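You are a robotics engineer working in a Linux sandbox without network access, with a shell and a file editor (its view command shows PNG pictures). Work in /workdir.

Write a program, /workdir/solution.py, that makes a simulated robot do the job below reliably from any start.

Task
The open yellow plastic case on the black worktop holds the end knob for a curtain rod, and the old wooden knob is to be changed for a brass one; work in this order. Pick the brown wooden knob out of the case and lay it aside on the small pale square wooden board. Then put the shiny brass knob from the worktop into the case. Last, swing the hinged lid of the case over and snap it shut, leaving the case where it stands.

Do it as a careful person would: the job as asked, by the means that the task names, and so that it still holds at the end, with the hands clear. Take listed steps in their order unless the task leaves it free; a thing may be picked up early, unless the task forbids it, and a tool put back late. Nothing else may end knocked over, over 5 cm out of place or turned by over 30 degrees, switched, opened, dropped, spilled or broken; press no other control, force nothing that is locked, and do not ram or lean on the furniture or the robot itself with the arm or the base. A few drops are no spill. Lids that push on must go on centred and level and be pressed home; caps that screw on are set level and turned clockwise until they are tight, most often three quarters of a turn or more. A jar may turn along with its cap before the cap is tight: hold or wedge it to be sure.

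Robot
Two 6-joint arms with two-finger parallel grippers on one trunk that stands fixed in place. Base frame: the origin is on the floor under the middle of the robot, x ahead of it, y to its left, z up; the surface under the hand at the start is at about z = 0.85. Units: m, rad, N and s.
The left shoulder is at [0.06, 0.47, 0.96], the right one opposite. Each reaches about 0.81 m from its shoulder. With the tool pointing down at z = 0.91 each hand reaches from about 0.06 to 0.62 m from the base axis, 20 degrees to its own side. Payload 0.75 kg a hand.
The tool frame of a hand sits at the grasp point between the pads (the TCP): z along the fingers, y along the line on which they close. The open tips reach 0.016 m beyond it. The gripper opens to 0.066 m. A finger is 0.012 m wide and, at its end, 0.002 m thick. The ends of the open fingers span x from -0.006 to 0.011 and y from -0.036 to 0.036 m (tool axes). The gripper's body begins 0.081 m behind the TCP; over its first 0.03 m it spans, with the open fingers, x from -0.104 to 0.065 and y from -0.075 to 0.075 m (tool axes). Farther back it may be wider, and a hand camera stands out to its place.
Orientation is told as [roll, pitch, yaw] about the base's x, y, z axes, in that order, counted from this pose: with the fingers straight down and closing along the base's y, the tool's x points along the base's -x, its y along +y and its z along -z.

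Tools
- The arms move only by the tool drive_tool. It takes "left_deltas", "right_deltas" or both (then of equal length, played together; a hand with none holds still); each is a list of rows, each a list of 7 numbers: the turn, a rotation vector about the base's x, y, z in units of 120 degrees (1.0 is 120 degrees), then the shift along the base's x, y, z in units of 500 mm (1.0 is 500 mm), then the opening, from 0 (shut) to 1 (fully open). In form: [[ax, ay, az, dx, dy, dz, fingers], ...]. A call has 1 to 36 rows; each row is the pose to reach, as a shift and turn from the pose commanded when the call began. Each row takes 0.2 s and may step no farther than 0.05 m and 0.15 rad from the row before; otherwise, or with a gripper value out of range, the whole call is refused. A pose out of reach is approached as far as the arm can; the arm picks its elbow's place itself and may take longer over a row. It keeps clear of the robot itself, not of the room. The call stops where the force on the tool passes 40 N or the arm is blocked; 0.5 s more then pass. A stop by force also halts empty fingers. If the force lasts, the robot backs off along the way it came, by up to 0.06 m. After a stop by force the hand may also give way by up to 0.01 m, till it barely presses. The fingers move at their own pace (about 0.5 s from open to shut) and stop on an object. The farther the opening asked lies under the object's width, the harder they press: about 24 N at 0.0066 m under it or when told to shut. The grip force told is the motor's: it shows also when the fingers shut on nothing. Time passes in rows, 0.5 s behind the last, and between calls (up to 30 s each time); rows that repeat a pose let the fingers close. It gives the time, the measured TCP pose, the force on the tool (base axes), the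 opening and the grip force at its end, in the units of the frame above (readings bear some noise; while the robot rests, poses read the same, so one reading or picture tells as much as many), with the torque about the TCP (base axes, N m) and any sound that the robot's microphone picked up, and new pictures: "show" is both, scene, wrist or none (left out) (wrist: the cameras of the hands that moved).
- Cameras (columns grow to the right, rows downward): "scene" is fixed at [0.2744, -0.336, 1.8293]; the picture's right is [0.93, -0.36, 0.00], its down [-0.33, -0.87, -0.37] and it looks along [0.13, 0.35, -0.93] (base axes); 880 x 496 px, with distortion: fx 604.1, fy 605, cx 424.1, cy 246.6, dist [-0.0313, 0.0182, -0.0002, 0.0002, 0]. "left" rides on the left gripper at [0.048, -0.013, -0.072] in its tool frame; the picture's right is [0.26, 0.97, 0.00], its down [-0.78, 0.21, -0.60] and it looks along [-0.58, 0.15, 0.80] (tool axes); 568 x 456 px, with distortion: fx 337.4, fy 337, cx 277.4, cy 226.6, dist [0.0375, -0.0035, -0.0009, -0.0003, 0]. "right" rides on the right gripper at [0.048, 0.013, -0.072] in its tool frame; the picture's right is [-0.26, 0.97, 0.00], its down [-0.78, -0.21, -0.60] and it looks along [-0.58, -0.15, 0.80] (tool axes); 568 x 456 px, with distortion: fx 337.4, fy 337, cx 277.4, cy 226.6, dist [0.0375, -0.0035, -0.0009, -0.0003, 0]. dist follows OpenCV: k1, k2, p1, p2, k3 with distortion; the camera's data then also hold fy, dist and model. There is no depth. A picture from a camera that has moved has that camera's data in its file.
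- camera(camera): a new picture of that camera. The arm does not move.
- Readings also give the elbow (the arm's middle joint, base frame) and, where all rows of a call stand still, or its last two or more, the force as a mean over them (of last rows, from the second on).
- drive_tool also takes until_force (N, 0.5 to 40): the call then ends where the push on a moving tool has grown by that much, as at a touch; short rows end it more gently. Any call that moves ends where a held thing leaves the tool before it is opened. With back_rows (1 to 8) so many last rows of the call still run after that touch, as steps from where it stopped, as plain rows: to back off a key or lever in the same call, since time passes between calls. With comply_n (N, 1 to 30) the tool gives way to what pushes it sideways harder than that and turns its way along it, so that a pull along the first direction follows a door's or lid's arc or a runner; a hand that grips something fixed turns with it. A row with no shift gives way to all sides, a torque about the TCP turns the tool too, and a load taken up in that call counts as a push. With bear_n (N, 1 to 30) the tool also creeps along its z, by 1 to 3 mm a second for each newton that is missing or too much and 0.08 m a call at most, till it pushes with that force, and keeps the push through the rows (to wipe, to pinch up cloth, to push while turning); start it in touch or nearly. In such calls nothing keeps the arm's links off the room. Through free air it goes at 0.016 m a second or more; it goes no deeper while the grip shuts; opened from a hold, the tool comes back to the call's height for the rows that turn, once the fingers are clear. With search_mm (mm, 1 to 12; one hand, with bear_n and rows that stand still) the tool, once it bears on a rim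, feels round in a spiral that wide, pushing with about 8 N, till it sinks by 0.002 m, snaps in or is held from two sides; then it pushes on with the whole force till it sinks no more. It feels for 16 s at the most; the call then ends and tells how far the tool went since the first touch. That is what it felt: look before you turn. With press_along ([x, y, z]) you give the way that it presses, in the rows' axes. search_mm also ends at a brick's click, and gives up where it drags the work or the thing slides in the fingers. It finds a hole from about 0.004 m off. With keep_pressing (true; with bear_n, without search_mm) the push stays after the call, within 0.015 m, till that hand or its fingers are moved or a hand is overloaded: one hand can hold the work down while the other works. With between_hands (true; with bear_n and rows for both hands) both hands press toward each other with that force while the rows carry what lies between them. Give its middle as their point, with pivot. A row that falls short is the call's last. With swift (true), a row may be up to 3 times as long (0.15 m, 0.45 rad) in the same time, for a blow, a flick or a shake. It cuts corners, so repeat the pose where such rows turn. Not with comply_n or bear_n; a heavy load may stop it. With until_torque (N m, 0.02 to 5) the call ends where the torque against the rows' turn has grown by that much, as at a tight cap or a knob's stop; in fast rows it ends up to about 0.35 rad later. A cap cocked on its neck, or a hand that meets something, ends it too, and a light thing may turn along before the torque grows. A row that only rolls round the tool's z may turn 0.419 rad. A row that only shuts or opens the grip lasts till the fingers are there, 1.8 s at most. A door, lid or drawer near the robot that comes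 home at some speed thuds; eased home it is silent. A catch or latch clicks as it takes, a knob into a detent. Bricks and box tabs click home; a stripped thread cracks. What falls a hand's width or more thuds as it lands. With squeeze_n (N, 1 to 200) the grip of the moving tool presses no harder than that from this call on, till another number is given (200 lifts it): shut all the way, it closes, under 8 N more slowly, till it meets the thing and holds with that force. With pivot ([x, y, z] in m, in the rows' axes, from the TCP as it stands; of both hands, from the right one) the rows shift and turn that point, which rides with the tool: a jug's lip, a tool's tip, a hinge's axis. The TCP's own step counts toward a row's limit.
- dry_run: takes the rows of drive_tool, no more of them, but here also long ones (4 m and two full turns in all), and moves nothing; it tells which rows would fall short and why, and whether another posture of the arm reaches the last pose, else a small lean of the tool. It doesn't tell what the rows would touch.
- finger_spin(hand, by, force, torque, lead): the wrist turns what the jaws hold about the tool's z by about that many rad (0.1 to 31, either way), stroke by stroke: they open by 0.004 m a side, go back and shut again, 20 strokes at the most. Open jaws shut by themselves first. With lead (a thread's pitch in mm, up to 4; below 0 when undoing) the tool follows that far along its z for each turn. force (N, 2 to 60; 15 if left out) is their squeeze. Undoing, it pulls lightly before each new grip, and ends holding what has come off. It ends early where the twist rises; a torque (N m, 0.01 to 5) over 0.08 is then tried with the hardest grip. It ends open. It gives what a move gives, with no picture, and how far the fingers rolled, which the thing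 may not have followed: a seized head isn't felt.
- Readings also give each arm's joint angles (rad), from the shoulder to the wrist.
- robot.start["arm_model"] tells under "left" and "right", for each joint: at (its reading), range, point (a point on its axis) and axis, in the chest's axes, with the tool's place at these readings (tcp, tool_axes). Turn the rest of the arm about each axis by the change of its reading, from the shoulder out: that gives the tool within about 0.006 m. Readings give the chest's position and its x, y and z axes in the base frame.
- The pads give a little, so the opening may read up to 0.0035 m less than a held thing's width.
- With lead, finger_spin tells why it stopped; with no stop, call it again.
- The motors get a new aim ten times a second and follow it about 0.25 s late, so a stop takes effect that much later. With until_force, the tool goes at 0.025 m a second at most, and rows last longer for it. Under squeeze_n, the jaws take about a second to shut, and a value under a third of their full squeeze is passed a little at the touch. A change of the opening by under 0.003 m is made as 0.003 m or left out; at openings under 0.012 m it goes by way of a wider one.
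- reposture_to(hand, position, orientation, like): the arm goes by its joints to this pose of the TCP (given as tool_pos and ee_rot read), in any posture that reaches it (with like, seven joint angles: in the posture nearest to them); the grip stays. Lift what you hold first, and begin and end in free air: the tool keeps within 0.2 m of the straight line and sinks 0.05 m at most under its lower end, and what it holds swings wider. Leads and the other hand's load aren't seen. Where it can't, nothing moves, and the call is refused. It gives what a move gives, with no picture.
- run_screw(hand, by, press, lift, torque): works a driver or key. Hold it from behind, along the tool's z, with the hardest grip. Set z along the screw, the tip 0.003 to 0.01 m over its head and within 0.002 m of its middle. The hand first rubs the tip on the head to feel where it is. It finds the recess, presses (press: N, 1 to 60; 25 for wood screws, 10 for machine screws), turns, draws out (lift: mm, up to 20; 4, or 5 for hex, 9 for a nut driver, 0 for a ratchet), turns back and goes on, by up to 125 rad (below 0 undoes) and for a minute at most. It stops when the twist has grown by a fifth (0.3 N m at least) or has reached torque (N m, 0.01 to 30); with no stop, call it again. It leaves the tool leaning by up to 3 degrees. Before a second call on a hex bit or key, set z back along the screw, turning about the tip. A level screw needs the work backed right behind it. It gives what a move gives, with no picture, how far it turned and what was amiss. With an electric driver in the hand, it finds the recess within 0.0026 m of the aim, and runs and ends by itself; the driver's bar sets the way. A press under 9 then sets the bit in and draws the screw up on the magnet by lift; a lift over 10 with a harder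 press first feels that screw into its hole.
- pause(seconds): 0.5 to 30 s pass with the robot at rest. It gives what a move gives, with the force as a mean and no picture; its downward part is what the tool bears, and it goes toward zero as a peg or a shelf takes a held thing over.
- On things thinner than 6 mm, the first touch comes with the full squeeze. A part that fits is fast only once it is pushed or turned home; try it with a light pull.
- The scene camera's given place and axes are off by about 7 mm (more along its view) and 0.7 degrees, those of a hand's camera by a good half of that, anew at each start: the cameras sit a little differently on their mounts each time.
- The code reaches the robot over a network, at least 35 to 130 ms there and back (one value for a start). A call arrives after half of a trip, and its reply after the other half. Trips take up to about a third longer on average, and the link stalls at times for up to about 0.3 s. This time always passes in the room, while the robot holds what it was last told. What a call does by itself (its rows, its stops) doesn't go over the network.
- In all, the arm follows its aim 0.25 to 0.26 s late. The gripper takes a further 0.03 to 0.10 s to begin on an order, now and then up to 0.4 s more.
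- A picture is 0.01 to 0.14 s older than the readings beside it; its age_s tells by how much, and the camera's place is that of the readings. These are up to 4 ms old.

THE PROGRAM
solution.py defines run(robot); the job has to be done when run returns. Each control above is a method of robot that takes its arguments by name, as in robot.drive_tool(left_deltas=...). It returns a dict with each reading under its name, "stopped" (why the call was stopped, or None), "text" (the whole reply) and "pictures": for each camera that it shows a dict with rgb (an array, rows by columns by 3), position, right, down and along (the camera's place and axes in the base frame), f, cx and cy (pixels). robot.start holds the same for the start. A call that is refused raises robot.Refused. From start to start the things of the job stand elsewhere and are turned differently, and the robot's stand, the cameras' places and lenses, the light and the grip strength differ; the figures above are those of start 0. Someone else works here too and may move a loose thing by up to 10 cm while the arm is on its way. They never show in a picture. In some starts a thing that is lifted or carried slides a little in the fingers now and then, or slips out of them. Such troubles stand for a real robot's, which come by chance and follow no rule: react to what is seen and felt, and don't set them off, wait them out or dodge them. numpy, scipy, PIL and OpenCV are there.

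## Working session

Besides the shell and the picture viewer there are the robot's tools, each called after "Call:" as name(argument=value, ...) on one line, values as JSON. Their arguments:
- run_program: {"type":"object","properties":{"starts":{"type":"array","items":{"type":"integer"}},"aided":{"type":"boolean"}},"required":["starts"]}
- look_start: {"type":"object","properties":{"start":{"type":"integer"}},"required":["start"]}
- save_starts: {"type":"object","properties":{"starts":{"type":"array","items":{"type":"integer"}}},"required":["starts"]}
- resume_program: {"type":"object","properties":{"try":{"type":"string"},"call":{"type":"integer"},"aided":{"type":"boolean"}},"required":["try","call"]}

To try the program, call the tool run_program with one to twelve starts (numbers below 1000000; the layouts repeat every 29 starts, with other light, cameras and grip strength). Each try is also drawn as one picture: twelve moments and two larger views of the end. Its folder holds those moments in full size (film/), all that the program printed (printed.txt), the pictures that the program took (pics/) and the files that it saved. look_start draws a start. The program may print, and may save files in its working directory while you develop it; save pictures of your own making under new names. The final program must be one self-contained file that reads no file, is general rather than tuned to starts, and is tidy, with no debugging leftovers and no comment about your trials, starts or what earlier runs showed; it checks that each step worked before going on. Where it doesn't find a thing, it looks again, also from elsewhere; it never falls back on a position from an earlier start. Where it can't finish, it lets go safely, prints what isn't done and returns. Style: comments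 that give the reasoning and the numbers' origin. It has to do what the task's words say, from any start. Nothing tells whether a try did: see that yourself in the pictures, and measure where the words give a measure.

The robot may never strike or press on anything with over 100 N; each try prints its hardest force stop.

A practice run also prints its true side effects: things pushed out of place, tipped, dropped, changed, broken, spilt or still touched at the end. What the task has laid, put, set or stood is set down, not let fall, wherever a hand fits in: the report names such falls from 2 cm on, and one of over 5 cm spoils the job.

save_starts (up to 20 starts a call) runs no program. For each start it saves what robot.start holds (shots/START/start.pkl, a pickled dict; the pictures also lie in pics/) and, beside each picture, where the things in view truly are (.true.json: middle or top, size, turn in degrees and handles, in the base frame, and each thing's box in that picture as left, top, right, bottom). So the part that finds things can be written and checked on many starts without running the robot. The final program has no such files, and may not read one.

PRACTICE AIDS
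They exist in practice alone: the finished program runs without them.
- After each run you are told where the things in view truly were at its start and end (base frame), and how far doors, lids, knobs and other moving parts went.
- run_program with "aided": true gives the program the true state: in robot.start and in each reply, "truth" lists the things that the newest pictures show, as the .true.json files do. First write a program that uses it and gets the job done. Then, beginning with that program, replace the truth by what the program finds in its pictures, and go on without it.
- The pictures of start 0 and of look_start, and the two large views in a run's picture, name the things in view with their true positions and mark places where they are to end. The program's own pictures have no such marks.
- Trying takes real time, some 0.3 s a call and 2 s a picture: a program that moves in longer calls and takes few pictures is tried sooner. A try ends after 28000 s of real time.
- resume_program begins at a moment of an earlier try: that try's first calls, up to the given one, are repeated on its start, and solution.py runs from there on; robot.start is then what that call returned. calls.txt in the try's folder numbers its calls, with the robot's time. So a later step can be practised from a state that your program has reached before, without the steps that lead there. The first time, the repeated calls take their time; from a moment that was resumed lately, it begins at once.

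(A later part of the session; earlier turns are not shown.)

```bash
cd /workdir; cat src/40_vision.py
```

```text
# -------------------------------------------------------------------------------- seeing
# A colour is the logarithms of green, red/green and green/blue, counted from the worktop's
# own, so that neither shadows nor a camera's tint change the two hues. Measured hues:
# case (0.16, 0.45 to 1.2), wood (0.26, 0.35), brass (0.2, 0.6), board (0.06, 0.06).

def log_colours(rgb):
    red, green, blue = np.moveaxis(np.log(rgb + 6), -1, 0)
    return np.stack([green, red - green, green - blue], -1)


def ramp(value, low, high):
    return np.clip((value - low) / (high - low), 0, 1)


def likeness(thing, colours):
    """0 to 1: how well the colours suit the thing."""
    _, red, yellow = np.moveaxis(colours, -1, 0)
    if isinstance(thing, Board):
        return ramp(np.abs(red - 0.06), 0.14, 0.08) * ramp(np.abs(yellow - 0.06), 0.3, 0.18)
    if isinstance(thing, Case):
        return ramp(yellow, 0.2, 0.4) * ramp(red - 0.4 * yellow, 0.06, 0.0)
    if thing.name.startswith("wood"):
        return ramp(red, 0.08, 0.16) * ramp(red - 0.3 * yellow, -0.03, 0.05) * ramp(red - 0.3 * yellow, 0.4, 0.3)
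    return ramp(yellow, 0.12, 0.3) * ramp(red, 0.0, 0.08) * ramp(red - 0.5 * yellow, 0.08, 0.0)


def border(thing, inside, outside):
    """0 to 1: how well two colours suit the two sides of the thing's outline."""
    step = inside - outside
    if isinstance(thing, Board):
        contrast = ramp(step[..., 0], 0.1, 0.4)
    elif isinstance(thing, Case):
        contrast = ramp(step[..., 2], 0.05, 0.25) * (1 - 0.7 * likeness(thing, outside))
    else:
        # Brass mirrors the yellow case, so any change counts that is above the grain in shadow.
        contrast = ramp(np.linalg.norm(step / [0.15, 0.15, 0.4], axis=-1), 0.4, 1.1)
    return contrast * likeness(thing, inside)


def silhouette(body, eye):
    """The edges that bound a convex body as seen from the eye, as pairs of corner numbers.

    They run so that the cross product of the two lines of sight points out of the body.
    """
    hull = ConvexHull(body)
    facing = hull.equations @ np.r_[eye, 1] > 0
    face, opposite = np.nonzero(facing[:, None] & ~facing[hull.neighbors])
    edges = np.c_[hull.simplices[face, opposite - 1], hull.simplices[face, opposite - 2]]
    inward = edge_planes(body, edges, eye) @ (body.mean(0) - eye) > 0
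    return np.where(inward[:, None], edges[:, ::-1], edges)


def edge_planes(corners, edges, eye):
    return unit(np.cross(corners[edges[:, 0]] - eye, corners[edges[:, 1]] - eye))


def outline(bodies, eye, spacing, margin=1e-5):
    """Points `spacing` rad apart on the common outline of some bodies, and the edge of each.

    Slits between the bodies that are narrower than `margin` rad do not count.
    """
    rims = [silhouette(body, eye) for body in bodies]
    planes = [edge_planes(body, rim, eye) for body, rim in zip(bodies, rims)]
    firsts = np.cumsum([0] + [len(body) for body in bodies])
    edges = np.vstack([rim + first for rim, first in zip(rims, firsts)])
    ends = np.vstack(bodies)[edges] - eye
    spans = np.linalg.norm(unit(ends[:, 0]) - unit(ends[:, 1]), axis=1)
    along = np.interp(np.arange(spacing / 2, spans.sum(), spacing),
                      np.r_[0, np.cumsum(spans)], np.arange(len(spans) + 1))
    which, part = along.astype(int), along % 1
    # Even steps in the picture are longer toward the far end of an edge.
    weights = np.c_[1 - part, part] / np.linalg.norm(ends[which], axis=-1)
    sights = (ends[which] * weights[..., None]).sum(1) / weights.sum(1, keepdims=True)
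    probes = unit(sights) + np.multiply.outer([1e-5, margin], np.vstack(planes)[which])
    covered = np.any([(probes @ normals.T < 0).all(-1).any(0) for normals in planes], axis=0)
    return eye + sights[~covered], edges[which][~covered]


# What a picture has told so far. The `state` is the camera's error and then, each in its
# slot, the poses of the things found; the doubt left in it is a table of independent `moves`
# of one standard deviation. Of the latest thing's outline, `samples` points should be
# visible, and `support` is the share of them that was found.
Fit = namedtuple("Fit", "state moves slots support samples")


class View:
    """A picture and where it was taken from.

    An `error` is what that place is wrong by: a shift, and a turn about the pivot.
    """

    def __init__(self, picture, grey):
        self.picture = picture
        self.rgb = cv2.GaussianBlur(picture["rgb"].astype(np.float32), (0, 0), 1.0)
        self.grey, self.focus = grey, picture["f"]
        self.eye = self.pivot = np.array(picture["position"])
        self.axes = squared_up(np.c_[picture["right"], picture["down"], picture["along"]])
        # The fixed camera defines the frame; only its height shows, in the size of things.
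        self.doubt = np.array([0.0, 0.0, 0.008, 0.0, 0.0, 0.0])
        self.clear = np.zeros(self.rgb.shape[:2], np.uint8)         # 1 where the room is seen
        self.clear[2:-2, 2:-2] = 1

    def place(self, error):
        spin = turn(error[3:])
        return self.pivot + error[:3] + spin @ (self.eye - self.pivot), spin @ self.axes

    def pixels(self, sights):
        """Where lines of sight, in the camera's axes, meet the picture; far off if behind it."""
        k1, k2, p1, p2, k3 = self.picture["dist"]
        x, y = np.moveaxis(sights[..., :2] / np.maximum(sights[..., 2:], 1e-4), -1, 0)
        square = np.minimum(x * x + y * y, 2.0)
        radial = 1 + square * (k1 + square * (k2 + square * k3))
        x, y = (x * radial + p1 * 2 * x * y + p2 * (square + 2 * np.minimum(x * x, 2.0)),
                y * radial + p2 * 2 * x * y + p1 * (square + 2 * np.minimum(y * y, 2.0)))
        return np.stack([self.picture["cx"] + self.focus * x, self.picture["cy"] + self.picture["fy"] * y], -1)

    def project(self, points, error):
        eye, axes = self.place(error)
        return self.pixels((points - eye) @ axes)

    def sample(self, pixels):
        """The RGB values at a table of pixels, and whether the room is seen there."""
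        where = np.clip(pixels, -10, 2000).astype(np.float32)
        return (cv2.remap(self.rgb, where, None, cv2.INTER_LINEAR),
                cv2.remap(self.clear, where, None, cv2.INTER_NEAREST) > 0)

    def colours(self, rgb):
        return log_colours(rgb) - self.grey

    def worktop(self, error, height, step):
        """A grid over the worktop in reach at some height, and where the picture shows it."""
        x, y = np.meshgrid(np.arange(0.2, 0.8, step), np.arange(-0.6, 0.6, step), indexing="ij")
        points = np.stack([x, y, np.full_like(x, TABLE + height)], -1)
        return points, self.project(points, error)

    def worktop_colour(self):
        """Most of the worktop is bare, so the most colourful quarter is left out."""
        rgb, seen = self.sample(self.worktop(np.zeros(6), 0.0, 0.01)[1])
        colours = log_colours(rgb[seen])
        hues = colours[:, 1:].sum(1)
        return np.median(colours[hues < np.percentile(hues, 75)], axis=0)

    def blank_out(self, body, margin):
        """Mark what a convex body hides, and `margin` pixels round it, as not seen."""
        points, _ = outline([body], self.eye, 0.02)
        sights = (points - self.eye) @ self.axes
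        ahead = sights[:, 2] > 0.2 * np.linalg.norm(sights, axis=1)
        if ahead.any():
            hull = cv2.convexHull(self.pixels(sights[ahead]).round().astype(np.int32))
            cv2.fillConvexPoly(self.clear, hull, 0)
            cv2.polylines(self.clear, [hull], True, 0, 2 * margin + 1)

    def find_edges(self, thing, pose, error, reach, cover):
        """Search across the thing's expected outline, `reach` pixels either way, for its border.

        Returns, for every point of the outline that should be visible, its edge, the line of
        sight to the best border there, and how good that is.
        """
        eye, axes = self.place(error)
        bodies = thing.bodies(pose)
        size = thing.SIZE / np.linalg.norm(bodies[0].mean(0) - eye)
        points, edges = outline(bodies, eye, np.clip(size / 20, 2 / self.focus, 8 / self.focus),
                                min(size / 15, 6 / self.focus))
        if cover is not None and len(points):
            path = points[:, None] + unit(eye - points)[:, None] * np.arange(0.004, 0.2, 0.003)[:, None]
            free = cover.distance(path).min(1) > 0.0005
            points, edges = points[free], edges[free]
        if not len(points):
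            return edges, points, np.zeros(0)
        step = max(reach / 12, 0.5)
        wide, narrow = int(2.5 / step) + 1, int(0.6 / step) + 1
        offsets = np.arange(-round(reach / step) - wide, round(reach / step) + wide + 1) * step
        outward = edge_planes(np.vstack(bodies), edges, eye)
        sights = (unit(points - eye)[:, None] + outward[:, None] * offsets[:, None] / self.focus) @ axes
        rgb, seen = self.sample(self.pixels(sights))
        colours, at = self.colours(rgb), np.arange(wide, len(offsets) - wide)
        seen = seen[:, at - wide] & seen[:, at + wide]
        quality = border(thing, colours[:, at - wide], colours[:, at + wide]) * seen
        sharpness = np.linalg.norm(rgb[:, at - narrow] - rgb[:, at + narrow], axis=-1)
        best = (quality * np.sqrt(sharpness) / (1 + (offsets[at] / reach) ** 2)).argmax(1)
        rows = np.flatnonzero(seen[:, len(at) // 2])
        if not len(rows):
            return edges[rows], points[rows], np.zeros(0)
        sights, across = unit(sights[rows, at[best[rows]]]), outward[rows] @ axes
        # An edge that merely crosses the outline changes as much along it as across it.
        ways = np.stack([across, np.cross(sights, across)], 1) * 1.5 / self.focus
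        change = np.linalg.norm(np.subtract(*(self.sample(self.pixels(sights[:, None] + side * ways))[0]
                                              for side in (1, -1))), axis=-1)
        return edges[rows], sights, quality[rows, best[rows]] * ramp(change[:, 1] / (change[:, 0] + 0.1), 1.0, 0.4)

    def fit(self, known, thing, guess, doubt, reaches, cover=None):
        """Add a thing to a fit: adjust its pose, and the camera's error, to the picture.

        The search narrows from one of the `reaches` to the next.
        """
        prior = state = np.r_[known.state, guess]
        slot = slice(len(known.state), len(state))
        moves = block_diag(known.moves, np.diag(doubt))
        moves = moves[moves.any(1)]
        strayed = np.zeros(len(moves))

        def gaps(state):
            eye, axes = self.place(state[:6])
            planes = edge_planes(np.vstack(thing.bodies(state[slot])), edges, eye)
            return (planes @ axes * sights).sum(1) * self.focus

        for reach in reaches:
            edges, sights, quality = self.find_edges(thing, state[slot], state[:6], reach, cover)
            gap, change = gaps(state), np.zeros(len(moves))
            slopes = np.array([gaps(state + 0.01 * move) - gap for move in moves]).T / 0.01
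            # Least squares that heeds a point the less the worse it fits. Neighbouring points
            # err together, so each is trusted to 2 pixels only, or to a third of the reach.
            for scale in reach / np.array([1.0, 2.0, 3.0, 4.0, 4.0]):
                weights = quality / (1 + ((gap + slopes @ change) / scale) ** 2) ** 2 / max(2.0, reach / 3) ** 2
                precision = slopes.T * weights @ slopes + np.eye(len(moves))
                change = -np.linalg.solve(precision, slopes.T * weights @ gap + strayed)
            strayed = strayed + change
            state = prior + strayed @ moves
        # Edges are found to 1.5 pixels, but from close by the shapes' own error of 0.6 mm is more.
        play = max(1.5, 0.0006 * self.focus / np.linalg.norm(thing.to_world(ORIGIN, state[slot]) - self.eye))
        support = (quality * np.exp(-(gaps(state) / play) ** 2)).sum() / max(len(quality), 1)
        return Fit(state, np.linalg.solve(np.linalg.cholesky(precision), moves),
                   {**known.slots, thing: slot}, support, len(quality))


class HandView(View):
    """A hand camera's picture; its error is that of the hand's pose as last estimated."""
    # The edge of a finger as its camera sees it: along the back, over the tip, down the pad.
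    FINGER_EDGE = np.array([[0.0166, 0.0167, -0.02], [0.0095, 0.00025, 0.0164],
                            [-0.0006, 0.0, 0.0157], [-0.017, 0.0044, -0.03]])
    KNUCKLE = block([0.0, 0.031], [0.0, 0.026], [-0.08, -0.047])

    def __init__(self, picture, grey, arm):
        super().__init__(picture, grey)
        self.arm, self.width = arm, float(arm.read("width"))
        # The readings are off by 2 to 6 degrees and about a centimetre.
        self.doubt = np.repeat([0.008, 0.045], 3)

    def mount(self, offset):
        """Put the camera where it is, `offset` from its designed place, and blank out the hand."""
        arm = self.arm
        self.pivot, tool = arm.pose()
        self.eye = self.pivot + arm.twist @ (self.eye - arm.read_pose()[0]) + tool @ offset
        self.axes = arm.twist @ self.axes
        finger = finger_points(0.0)
        for body, side in product([finger[:len(finger) // 2], self.KNUCKLE], [1, -1]):
            self.blank_out(self.pivot + (body + [0.0, self.width / 2, 0.0]) * [1, side, 1] @ tool.T, 3)
        if arm.holds():
            held = lathe((0.014, -0.024), (0.02, -0.008), (0.02, 0.008), (0.012, 0.014))
            self.blank_out(self.pivot + tool @ HOLD + held, 3)

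    def finger_contrast(self, offsets, reach):
        """For each offset of the camera, how much darker than their surroundings the fingers are."""
        place, axes = camera_mount(self.arm.side)
        parts = np.r_[np.linspace(0.02, 0.98, 20), np.linspace(1.15, 1.85, 8), np.linspace(2.02, 2.98, 20)]
        edge = np.array([np.interp(np.r_[parts, parts + 0.001], range(4), c) for c in self.FINGER_EDGE.T]).T
        brightness = np.log(self.rgb.mean(2) + 8)
        total = 0.0
        for side in 1, -1:
            points, further = np.split((edge + [0.0, self.width / 2, 0.0]) * [1, side, 1] - place, 2)
            outward = side * unit(self.pixels(further @ axes) - self.pixels(points @ axes))[:, ::-1] * [-1, 1]
            pixels = self.pixels((points - offsets[:, None]) @ axes)
            outside, inside = (cv2.remap(brightness, (pixels + way * outward).astype(np.float32), None,
                                         cv2.INTER_LINEAR, borderMode=cv2.BORDER_REPLICATE)
                               for way in (reach, -reach))
            total += np.clip(outside - inside, -0.1, 0.3).mean(1)
        return total


def mount_offset(views):
    """How far a hand's camera sits from its designed place: up to 12 mm, to 0.3 mm."""
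    best = ORIGIN
    for steps, reach in (np.arange(-12, 13) * 0.001, 2.5), (np.arange(-5, 6) * 0.0003, 1.5):
        offsets = best + block(steps, steps, steps)
        best = offsets[sum(view.finger_contrast(offsets, reach) for view in views).argmax()]
    return best


class Eyes:
    """Keeps the room, and each arm's idea of where its hand is, in step with the pictures."""
    COARSE, FINE = (40, 20, 10, 5, 3), (12, 6, 3, 3)

    def __init__(self, robot, room, arms):
        self.robot, self.room, self.arms = robot, room, arms
        pictures = robot.start["pictures"]
        self.greys = {name: View(picture, ORIGIN).worktop_colour() for name, picture in pictures.items()}
        self.finger_views = {arm: [HandView(pictures[arm.side], ORIGIN, arm)] for arm in arms}
        self.mounts = {}
        self.mistaken = []          # (thing, place) where a hand's camera found nothing
        self.hints = {}             # for each knob, the blobs of its colour that the fixed camera saw

    def view(self, arm):
        name = "scene" if arm is None else arm.side
        picture = self.robot.camera(camera=name)["pictures"][name]
        if arm is None:
            return View(picture, self.greys[name])
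        view, views = HandView(picture, self.greys[name], arm), self.finger_views[arm]
        # The dark fingers show poorly against the worktop, so a few backgrounds are pooled.
        if arm not in self.mounts or len(views) < 5 and view.width > 0.03:
            views += [view] * (view.width > 0.03)
            self.mounts[arm] = mount_offset(views)
        view.mount(self.mounts[arm])
        return view

    def doubt_in(self, thing, pose, shift, lid=0.03):
        """How unsure a pose is, given the doubt in its place."""
        if isinstance(thing, Knob):
            # Its yaw shows only if it has fallen, and the less the nearer to upright it stands.
            yaw, lean = (0.0, 0.0) if pose[3] == 0 else (0.3 if np.sin(pose[3]) > 0.7 else 1.0, 0.03)
            return np.array([shift, shift, yaw, lean, 0.0])
        return np.array([shift, shift, 5 * shift, lid][:len(pose)])

    def holds_up(self, fit, thing):
        """Whether a fit is borne out.

        Sheen can wipe out half of the case's outline. A far knob has only 30 samples, and
        specks of that size fit by chance along up to 0.7 of it; a near one, up to 0.5.
        """
        if fit is None or fit.samples < 15:
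            return False
        return fit.support > (np.interp(fit.samples, [35, 60], [0.72, 0.53]) if isinstance(thing, Knob) else 0.42)

    def look(self, arm, thing):
        """Look for a thing with a hand's camera, or with the fixed one if `arm` is None."""
        view, room = self.view(arm), self.room
        known = Fit(np.zeros(6), np.diag(view.doubt), {}, 0.0, 0)
        # The big things come first: they tell the camera's error, and where knobs can rest.
        for big in room.case, room.board:
            fit = None if big.pose is None else view.fit(
                known, big, big.pose, self.doubt_in(big, big.pose, 0.003 if arm else 0.015), self.COARSE)
            support = fit.support if self.holds_up(fit, big) else 0.0
            if support < 0.75 and (big is thing or arm is None):
                # It may have moved; but to be believed elsewhere, it has to fit clearly better.
                other = self.search_big(view, known, big)
                if self.holds_up(other, big) and other.support > max(support + 0.15, 0.65):
                    fit = other
            log('    fit', big.name, fit and (round(float(fit.support), 2), fit.samples))
            if self.holds_up(fit, big):
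                known, big.pose = fit, fit.state[fit.slots[big]]
        if isinstance(thing, Knob):
            fit = self.search_knob(view, known, thing, arm)
            log('    fit', thing.name, fit and (round(float(fit.support), 2), fit.samples))
            if self.holds_up(fit, thing):
                known = fit
            elif arm is not None and thing.pose is not None:
                self.mistaken.append((thing, thing.pose[:2].copy()))
        self.adopt(arm, view, known)
        log('  look', arm and arm.side, thing.name, thing in known.slots)
        return thing in known.slots

    def follow(self, arm, knob):
        """Look again at a knob that the hand is closing in on.

        From so near, the sheen on the lid passes for its edge, so the knob alone has to tell
        where the hand is; over a few centimetres the hand's twist changes by a degree or so.
        """
        view = self.view(arm)
        fit = view.fit(Fit(np.zeros(6), np.diag(np.repeat([0.006, 0.012], 3)), {}, 0.0, 0), knob, knob.pose,
                       self.doubt_in(knob, knob.pose, 0.001), self.COARSE[1:], self.room.case)
        log('    fit', knob.name, fit and (round(float(fit.support), 2), fit.samples))
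        if fit.support < 0.62 or not self.holds_up(fit, knob):
            return self.look(arm, knob)
        self.adopt(arm, view, fit)
        log('  look', arm.side, 'follow')
        return True

    def adopt(self, arm, view, fit):
        for thing, slot in fit.slots.items():
            thing.pose = fit.state[slot]
        error = fit.state[:6]
        if arm is None:
            self.map_clutter(view, error)
        else:
            arm.shift, arm.twist = arm.shift + error[:3], turn(error[3:]) @ arm.twist
            # Much of the shift is the fixed camera's own error, so it is the best guess for
            # a hand that has not looked yet.
            for other in self.arms:
                if other not in self.mounts:
                    other.shift = arm.shift * [1, 1, 0]

    def search_big(self, view, known, thing):
        """Try the case or the board, at every yaw, on each patch of its colour and size."""
        points, pixels = view.worktop(known.state[:6], 0.05 if thing is self.room.case else thing.FLOOR, 0.004)
        rgb, seen = view.sample(pixels)
        colours = view.colours(rgb)
        # Both are three times as light as the worktop, whose sheen makes it 1.7 times at most.
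        patches = seen & (likeness(thing, colours) > 0.5) & (colours[..., 0] > np.log(1.9))
        count, labels = cv2.connectedComponents(cv2.erode(patches.astype(np.uint8), np.ones((3, 3))))
        if thing is self.room.board:
            turns = [[yaw] for yaw in np.radians([0, 30, 60])]
        elif thing.pose is None:
            turns = [[yaw, Case.WIDE_OPEN] for yaw in np.radians(np.arange(0, 360, 30))]
        else:
            turns = [[thing.pose[2] + yaw, lid] for yaw in (0.0, -0.5, 0.5) for lid in (0.0, 1.0, Case.WIDE_OPEN)]
        fits = []
        for patch in (points[labels == label] for label in range(1, count)):
            if 0.25 < len(patch) * 0.004 ** 2 / thing.SIZE ** 2 < 4:
                for rest in turns:
                    middle = np.vstack(thing.bodies(np.r_[0.0, 0.0, rest])).mean(0)
                    pose = np.r_[(patch.mean(0) - middle)[:2], rest]
                    fits.append(view.fit(known, thing, pose, self.doubt_in(thing, pose, 0.05, 0.3), self.COARSE))
        return max(fits, key=lambda fit: fit.support ** 2 * fit.samples, default=None)

    def knob_spots(self, view, knob, error):
        """The places, best first, where a blob of the knob's colour and size stands out."""
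        points, pixels = view.worktop(error, 0.018, 0.003)
        radius = view.focus * Knob.RADIUS / np.linalg.norm(points - view.place(error)[0], axis=-1)
        rgb, seen = view.sample(pixels)
        rows = seen & (likeness(knob, view.colours(rgb)) > 0.3)
        if not rows.any():
            return []
        angles = np.arange(12) * np.pi / 6
        ring = radius[rows, None, None] * np.c_[np.cos(angles), np.sin(angles)]
        inside, _ = view.sample(pixels[rows, None] + 0.45 * ring)
        outside, seen = view.sample(pixels[rows, None] + 1.6 * ring)
        score = np.zeros(rows.shape, np.float32)
        score[rows] = np.where(seen, border(knob, view.colours(inside), view.colours(outside)), 0.5).mean(1)
        score = cv2.GaussianBlur(score, (0, 0), 1.0)
        peaks = (score > 0.2) & (score == cv2.dilate(score, np.ones((9, 9))))
        return list(points[peaks][np.argsort(-score[peaks]), :2])

    def search_knob(self, view, known, knob, arm):
        """Fit the knob where it is expected and wherever it may be, in each way it can rest."""
        room = self.room
        expected = (room.case.pose if knob.pose is None else knob.pose)[:2]
        taken = [other.pose[:2] for other in (room.wood, room.brass) if other is not knob and other.pose is not None]
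        if arm is None:
            taken += [place for thing, place in self.mistaken if thing is knob]

        def possible(spot):
            # The wooden knob starts in the case, and no knob out of the arms' reach.
            if knob is room.wood and knob.pose is None:
                return room.floor_at(spot) == Case.FLOOR
            return (all(np.linalg.norm(spot - place) > 0.02 for place in taken)
                    and min(np.linalg.norm(spot - each.shoulder[:2]) for each in self.arms) < 0.79)

        def rating(fit):
            away = np.linalg.norm(fit.state[fit.slots[knob]][:2] - expected)
            return self.holds_up(fit, knob), fit.support - 0.5 * away

        def attempt(guesses):
            """Add fits from these guesses; True if the best so far leaves no doubt."""
            for guess in guesses:
                pose = np.r_[guess, room.floor_at(guess)]
                fit = view.fit(known, knob, pose, self.doubt_in(knob, pose, 0.02),
                               self.FINE if arm else (4, 3, 2), room.case)
                # To a hand's camera a whole knob is 50 samples or more; half of one proves nothing.
                if fit.samples >= (30 if arm else 15):
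                    # Upright is by far the likeliest, and other rests are freer to fit by chance.
                    fits.append(fit._replace(support=fit.support - 0.08 * (pose[3] != upright)))
            fits.sort(key=rating, reverse=True)
            return bool(fits) and rating(fits[0]) > (True, 0.75)

        fits, (upright, lying, upended) = [], Knob.RESTS
        spots = list(filter(possible, self.knob_spots(view, knob, known.state[:6])))[:6]
        if arm is None:
            self.hints[knob] = [np.r_[spot, TABLE] for spot in sorted(spots, key=lambda s: np.linalg.norm(s - expected))]
        sure = attempt(np.r_[spot, 0.0, upright] for spot in spots)
        if knob.pose is not None and possible(expected):
            sure = attempt([knob.pose[:4]])
            # Brass before the yellow case makes no blob, so it is also sought close by.
            if arm and not sure:
                steps = [-0.01, 0.0, 0.01]
                sure = attempt(np.r_[expected + step[:2], 0.0, upright] for step in block(steps, steps, [0.0]))
        # From afar, only a knob that has been seen standing is taken to have fallen.
        if not sure and (arm or knob.pose is not None):
            yaws = np.radians(np.arange(0, 360, 45))
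            rests = [(yaw, lying) for yaw in yaws] + [(yaw, upended) for yaw in yaws[::2]]
            # A blob's middle is not the head of a lying knob, but 6 mm toward its foot.
            attempt(np.r_[spot + 0.006 * np.sin(lean) * np.array([np.cos(yaw), np.sin(yaw)]), yaw, lean]
                    for spot in spots for yaw, lean in rests)
            attempt([fit.state[fit.slots[knob]][:4] for fit in fits[:4]])
        return fits[0] if fits else None

    def map_clutter(self, view, error):
        """Map whatever is lighter or more colourful than the worktop and is not a known thing."""
        room = self.room
        for thing in room.known():
            view.blank_out(np.vstack(thing.bodies(thing.pose)), 6)
        cells = np.stack(np.indices(room.MAP_SIZE), -1) * room.MAP_CELL + room.MAP_CORNER
        rgb, seen = view.sample(view.project(np.dstack([cells, np.full(room.MAP_SIZE, TABLE + 0.015)]), error))
        colours = view.colours(rgb)
        odd = seen & ((colours[..., 0] > 0.6) | (np.linalg.norm(colours[..., 1:], axis=-1) > 0.2))
        odd = cv2.morphologyEx(odd.astype(np.uint8), cv2.MORPH_OPEN, np.ones((2, 2)))
        room.clutter = np.minimum(cv2.distanceTransform(1 - odd, cv2.DIST_L2, 3) * room.MAP_CELL, 1.0)
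```

View /tmp/z.jpg

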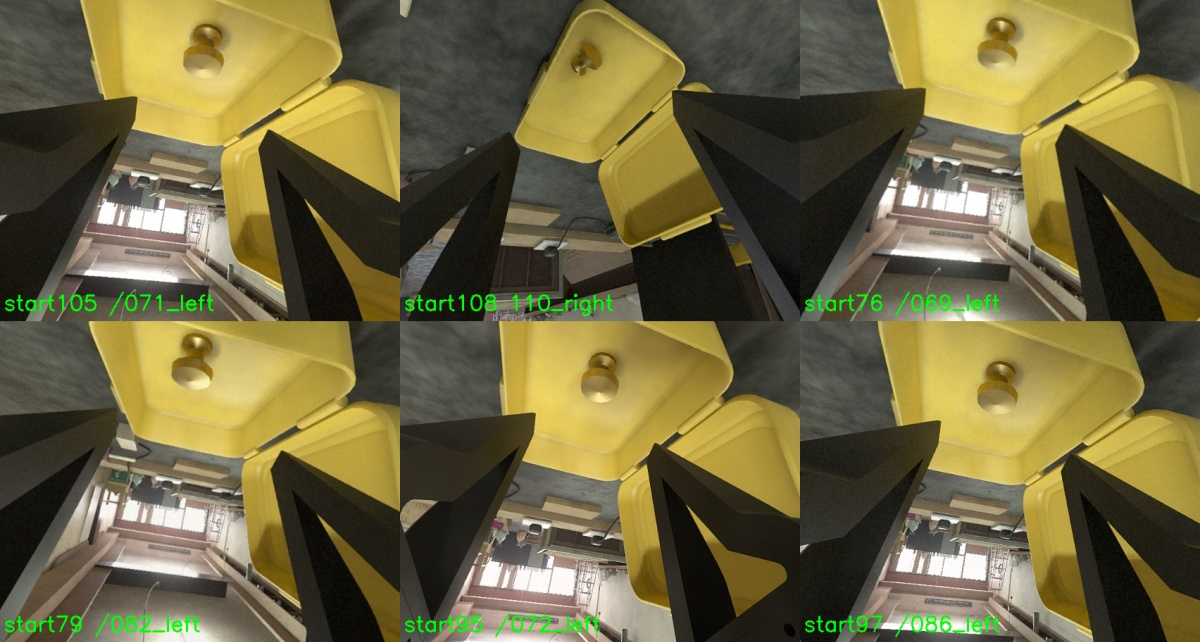

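```bash
cd /workdir; cat src/50_plan.py
```

```text
# ------------------------------------------------------------------------------ planning
# Every choice is the cheapest of many tries. Costs are scaled so that 1 is a small
# drawback, 5 a tight squeeze and inf what cannot be done.

# Where the middle of a knob's head is held, in the tool frame: in the middle of the pads'
# width, and near enough to the tips that these stay 9 mm or more above the knob's foot.
HOLD = np.array([0.0035, 0.0, 0.006])
FINGERTIP = np.array([0.004, 0.0, 0.016])
STAND_OFF = 0.11                    # a grasp is approached along the fingers from this far
LIFT = 0.075                        # a carry begins and ends this far back along the fingers
OPENINGS = (0.066, 0.054, 0.044, 0.038)
HEADINGS = np.radians(np.arange(-100, 101, 10))         # counted from straight out
# At more than 60 degrees the camera, on the underside of the hand, meets the worktop.
TILTS = np.radians([0, 10, 20, 26, 32, 36, 40, 44, 48, 52, 56, 60])
# A knob gripped askew leans by as much; it rights itself from up to 30 degrees.
ROLLS = np.radians([0, -15, 15])
SLANTS = [(tilt, roll) for tilt in TILTS for roll in ROLLS]
LEVEL = [(tilt, 0.0) for tilt in TILTS]
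STOPOVER = 5.0                      # the cost of a second carry and of gripping once more

# A place is a spot in the own frame of the thing it is `on`, so it moves with that thing.
Place = namedtuple("Place", "cost on spot")
Grip = namedtuple("Grip", "cost arm heading slant opening place")


def cost_of(option):
    return option[0]


@lru_cache(maxsize=None)
def finger_points(opening):
    """Points along the fingers' edges, in the tool frame, measured in pictures from the side."""
    z = np.r_[np.linspace(0.016, -0.056, 13), -0.068, -0.081]
    levels = [-0.081, -0.055, -0.02, 0.006, 0.016]
    front = np.interp(z, levels, [-0.03, -0.025, -0.014, -0.006, -0.001])
    back = np.interp(z, levels, [0.03, 0.027, 0.017, 0.011, 0.01])
    thickness = np.interp(z, levels, [0.03, 0.024, 0.017, 0.0065, 0.002])
    finger = np.vstack([np.c_[x, opening / 2 + part * thickness, z]
                        for x in (front, back) for part in (0, 1)])
    return np.vstack([finger, finger * [1, -1, 1]])


@lru_cache(maxsize=None)
def body_points(side):
    """Points over the rest of the hand: the rails, the camera, the bracket and the wrist."""
    rails = block(np.linspace(-0.03, 0.03, 5), np.linspace(-0.075, 0.075, 13), [-0.081, -0.11])
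    place, axes = camera_mount(side)
    camera = block([-0.01, 0.0, 0.01], [-0.01, 0.0, 0.01], [-0.02, -0.01, 0.0]) @ axes.T + place
    bracket = block(np.linspace(-0.104, -0.04, 5), [-0.025, 0.0, 0.025], [-0.096, -0.113, -0.13])
    wrist = lathe(*[(0.04, level) for level in np.linspace(-0.13, -0.23, 6)])[::3]
    return np.vstack([rails, camera, bracket, wrist])


def hand_points(arm, opening):
    return np.vstack([finger_points(opening), body_points(arm.side)])


def carried(points, tcps, axes):
    """Points of the tool frame in the world, for each of a row of poses."""
    return tcps[:, None] + points @ np.swapaxes(axes, -1, -2)


def shortfall(value, wanted):
    """0 where there is enough of something, 1 where there is none."""
    return np.maximum(1 - value / wanted, 0) ** 2


def strain(arm, room, tcps, axes):
    """How awkward a row of poses is for the arm, with its elbow up."""
    fingers = axes[..., 2]
    shoulder = arm.shoulder + arm.shift
    span = tcps - arm.hand_length * fingers - shoulder          # from shoulder to wrist
    reach = np.linalg.norm(span, axis=1, keepdims=True)
    spare = arm.upper_arm + arm.forearm - reach.max()
    # Folded more, the elbow is at its stop, and over the shoulder the arm would spin round.
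    if spare < 0.004 or reach.min() < 0.22 or np.linalg.norm(span[:, :2], axis=1).min() < 0.14:
        return np.inf
    out = span / reach
    along = (arm.upper_arm ** 2 - arm.forearm ** 2 + reach ** 2) / (2 * reach)
    lift = unit(UP - out * out[:, 2:]) * np.sqrt(arm.upper_arm ** 2 - along ** 2)
    forearm = span - (out * along + lift)
    bend = np.arccos((unit(forearm) * fingers).sum(1))
    wrist_axis = unit(np.cross(forearm, fingers))
    forearm_roll = np.arccos(np.clip((wrist_axis * unit(np.cross(UP, out))).sum(1), -1, 1))
    hand_roll = np.arccos(np.clip((wrist_axis * axes[..., 1]).sum(1), -1, 1))
    # With a straight wrist the two rolls line up and swing wildly. The bend's stop is at
    # 2.2 rad and those of the rolls at 3.05 rad. The forearm is 4 cm in radius.
    middle = (shoulder + span)[:, None] - np.linspace(0, 0.6, 7)[:, None] * forearm[:, None]
    free = room.clearance(middle).min() - 0.04
    if (bend.min() < 0.25 or bend.max() > 2.19 or forearm_roll.max() > 2.4
            or hand_roll.max() > 2.75 or free < 0.008):
        return np.inf
    # Near full stretch, friction in the shoulder makes small moves go astray.
    return 7 * shortfall(spare, 0.045) + 4 * shortfall(bend.min(), 0.8) + 6 * shortfall(free, 0.035)


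def attitudes(arm, point, slants=LEVEL):
    """All (cost, heading, slant) worth trying; upright fingers and a calm wrist are best."""
    outward = np.arctan2(*(point - arm.shoulder)[1::-1])
    return [(0.8 * tilt ** 2 + 0.15 * aside ** 2 + 8 * abs(roll), outward + aside, (tilt, roll))
            for aside in HEADINGS for tilt, roll in slants]


def grip_costs(arm, room, knob, head, axes):
    """Cost, for each opening, of taking the knob or letting it go with its head at `head`."""
    never = np.full(len(OPENINGS), np.inf)
    backs = np.r_[np.arange(0, 0.05, 0.008), 0.06, 0.075, 0.09, STAND_OFF][:, None] * axes[:, 2]
    tcps = head - axes @ HOLD - backs
    cost = strain(arm, room, tcps, axes)
    if cost == np.inf:
        return never
    # To a hand that works on the board, the board is a floor and not an obstacle.
    floor = room.floor_at(head)
    but = [knob, room.board] if floor == Board.FLOOR else [knob]
    body = carried(body_points(arm.side), tcps, axes)
    free = min(room.clearance(body, but).min(), body[..., 2].min() - TABLE - floor + 0.004)
    # The knob leaves along the fingers, too; it may already stand close to a wall.
    load = knob.leaning(Knob.CORNERS[::3], knob.pose) - knob.head() + head - backs[:, None]
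    load_free = room.clearance(load, but)
    if free < 0.003 or load_free.min() < min(load_free[0], 0.002) - 0.002:
        return never
    cost += 6 * shortfall(free, 0.022) + 2 * shortfall(load_free[3:].min(), 0.015)
    costs = []
    for opening in OPENINGS:
        points = finger_points(opening)
        fingers = carried(points, tcps, axes)
        wall = room.case.wall_distance(fingers, "in" if floor == Case.FLOOR else "out")
        free = min(room.clearance(fingers, but + [room.case]).min(),
                   room.case.lid_distance(fingers, room.case.pose[3]).min())
        # The tips must get past a wall. The wedges behind them may brush it at a pinch:
        # that only slides the light case, or the knob in it, by a few millimetres.
        tips = wall[:, points[:, 2] > 0.012].min()
        costs.append(np.inf if free < 0.002 or tips < 0.002 or wall.min() < -0.006 else
                     5 * shortfall(min(free, wall.min()), 0.018) + 40 * (FULL_OPENING - opening)
                     + 2 * shortfall(room.clutter_distance(np.hstack([fingers, body])).min() + 0.01, 0.04))
    return cost + np.array(costs)


def head_at(room, knob, place):
    """Where the knob's head is when it rests on a place."""
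    point = place.on.to_world(place.spot)
    return np.r_[point[:2], knob.head()[2] - knob.pose[4] + room.floor_at(point)]


def grip_pose(room, knob, grip, back=0.0):
    axes = attitude(grip.heading, *grip.slant)
    return head_at(room, knob, grip.place) - axes @ HOLD - back * axes[:, 2], axes


def present_cost(room, knob, grip):
    """The cost of a grip that was planned earlier, with things where they are now."""
    costs = grip_costs(grip.arm, room, knob, head_at(room, knob, grip.place),
                       attitude(grip.heading, *grip.slant))
    return costs[OPENINGS.index(grip.opening)]


def grips(arms, room, knob, places, slants):
    """The grips that can be made at the places, each with its best opening, cheapest first."""
    found = []
    for arm, place in product(arms, places):
        head = head_at(room, knob, place)
        for bias, heading, slant in attitudes(arm, head, slants):
            if place.on is knob and knob.lies():
                # A lying knob squirts out unless the pads meet it across or along its axis.
                skew = heading - knob.pose[2]
                bias += 4 * np.sin(2 * skew) ** 2 + np.sin(skew) ** 2
            costs = grip_costs(arm, room, knob, head, attitude(heading, *slant))
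            if costs.min() < np.inf:
                found.append(Grip(place.cost + bias + costs.min(), arm, heading, slant,
                                  OPENINGS[costs.argmin()], place))
    return sorted(found, key=cost_of)


def route(arm, room, start, goal, opening, load=None):
    """(cost, waypoints) between two poses: straight, over the case or round its near end.

    With a knob in the hand a low way is better, for the knob may slip.
    """
    points = hand_points(arm, opening if load is None else 2 * Knob.RADIUS)
    if load is not None:
        points = np.vstack([points, (Knob.CORNERS[::5] - UP * Knob.HEAD) @ start[1] + HOLD])
    detours = []
    if room.case.pose is not None:
        detours = list(room.case.to_world(block([-0.16, -0.2], [0.0, 0.08, 0.16], [0.0])))
    halfway = turn(turn_between(start[1], goal[1]) / 2) @ start[1]
    options = []
    for height in TABLE + np.array([0.26, 0.22, 0.18, 0.15, 0.12, 0.1, 0.08]):
        # The hand rises and sinks halfway between the vertical and the line of its fingers.
        ends = [(p + (UP - axes[:, 2]) * max(height - p[2], 0) / (1 - axes[2, 2]), axes)
                for p, axes in (start, goal)]
        level = (ends[0][0][2] + ends[1][0][2]) / 2
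        for middle in [[]] + [[(np.r_[spot[:2], level], halfway)] for spot in detours]:
            way = [pose for pose in (ends[0], *middle, ends[1])
                   if min(np.linalg.norm(pose[0] - end[0]) for end in (start, goal)) > 0.003]
            options.append((way_cost(arm, room, [start, *way, goal], points, load), [*way, goal]))
    return min(options, key=cost_of)


def way_cost(arm, room, way, points, load):
    tcps, axes = [], []
    for (p, facing), (q, to) in zip(way, way[1:]):
        swing = turn_between(facing, to)
        steps = int(max(np.linalg.norm(q - p) / 0.015, np.linalg.norm(swing) / 0.1)) + 1
        parts = np.arange(1, steps + 1)[:, None] / steps
        tcps.append(p + parts * (q - p))
        axes.append(turn(parts * swing) @ facing)
    tcps, axes = np.vstack(tcps), np.vstack(axes)
    # However awkward the start is, the arm has to leave it: the first steps are not judged.
    judged = slice(min(3, len(tcps) - 1), None)
    cost = strain(arm, room, tcps[judged], axes[judged])
    if cost == np.inf:
        return cost
    hand = carried(points, tcps, axes)
    free = np.minimum(room.clearance(hand, [load]), hand[..., 2].min(1) - TABLE)
    # The ends are given; the way between them is to be no tighter than they are.
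    if free.min() < min(free[0], free[-1], 0.014) - 0.002:
        return np.inf
    # The arm strays from a long move by up to 15 mm, so twice that is kept clear.
    return (cost + shortfall(free, 0.035).sum() + 0.03 * len(tcps)
            + 0.3 * shortfall(room.clutter_distance(hand).min(1), 0.04).sum()
            + (0 if load is None else 10 * (tcps[:, 2].max() - TABLE)))


def parking(arm, eye):
    """A pose high up by the shoulder, where the hand hides least from the fixed camera's eye."""
    sights = unit(block(np.linspace(0.25, 0.65, 9), np.linspace(-0.35, 0.35, 15), [TABLE, TABLE + 0.15]) - eye)
    options = []
    for inward in np.radians([0, 30, 60]):
        heading = -np.sign(arm.shoulder[1]) * inward
        tcp = np.r_[arm.shoulder[:2], TABLE] + turn(UP * heading) @ [0.19, 0.0, 0.28]
        axes = attitude(heading, 0.05)
        hand = tcp + hand_points(arm, FULL_OPENING) @ axes.T - eye
        hidden = np.linalg.norm(np.cross(sights[:, None], hand), axis=-1).min(1) < 0.025
        # Other things being equal, it keeps far from the other arm.
        options.append((hidden.mean() + 0.02 * inward, (tcp, axes)))
    return min(options, key=cost_of)[1]


def places_on(goal):
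    """The middle of the board; that of the case or, for want of reach, a spot nearer by."""
    toward = goal.to_own(goal.to_world(ORIGIN) - [1.0, 0.0, 0.0])
    offsets = (0.0, 0.02, 0.035) if isinstance(goal, Case) else (0.0, 0.015)
    return [Place(30 * offset, goal, toward * offset) for offset in offsets]


def stopovers(room, knob):
    """Free places on the worktop round the near half of the case, which both hands reach."""
    spots = np.vstack([block([-0.18], np.linspace(-0.1, 0.2, 6), [0.0]),
                       block([-0.1], [-0.14, 0.22], [0.0])])
    return [Place(0.0, room.case, spot) for spot, point in zip(spots, room.case.to_world(spots))
            if room.clearance(point[None], [knob]) > 0.05 and room.clutter_distance(point) > 0.04
            and np.linalg.norm(knob.head() - point) > 0.05]


def pairs(takes, puts):
    """(cost, take, put), cheapest first; with the same tilt at both ends a knob stays upright."""
    return sorted(((take.cost + put.cost + 0.3 * abs(take.heading - put.heading), take, put)
                   for take, put in product(takes, puts)
                   if take.arm is put.arm and take.slant[0] == put.slant[0]), key=cost_of)


def cheapest_carry(room, knob, takes, puts, start=None):
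    """(cost, take, put) with the way between them counted in, from `start` if under way."""
    best, tried = (np.inf, None, None), Counter()
    for cost, take, put in pairs(takes, puts):
        # No way costs less than 1.5. Grips that are alike mostly fail alike, so few are tried.
        kind = take.arm, take.slant[0], put.place.spot.tobytes()
        if cost + 1.5 > best[0] or sum(tried.values()) == 40:
            break
        if tried[kind] < 3:
            tried[kind] += 1
            cost += route(take.arm, room, start or grip_pose(room, knob, take, LIFT),
                          grip_pose(room, knob, put, LIFT), 0.0, knob)[0]
            best = min(best, (cost, take, put), key=cost_of)
    return best


def plan_transfer(arms, room, knob, goal):
    """The best (cost, take, put) toward the goal.

    Where no one grip has the room and the reach at both ends, the knob is first set down on
    the worktop and gripped anew.
    """
    takes = grips(arms, room, knob, [Place(0.0, knob, ORIGIN)], SLANTS)
    puts = grips(arms, room, knob, places_on(goal), LEVEL)
    best = cheapest_carry(room, knob, takes, puts)
    if takes and puts and best[0] > takes[0].cost + puts[0].cost + STOPOVER + 3:
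        halts = []
        for place in stopovers(room, knob):
            there = grips(arms, room, knob, [place], LEVEL)
            onward = min(pairs(there, puts), key=cost_of, default=[np.inf])[0] + STOPOVER
            halts += [grip._replace(cost=grip.cost + onward) for grip in there if onward < np.inf]
        best = min(best, cheapest_carry(room, knob, takes, halts), key=cost_of)
    return best
```

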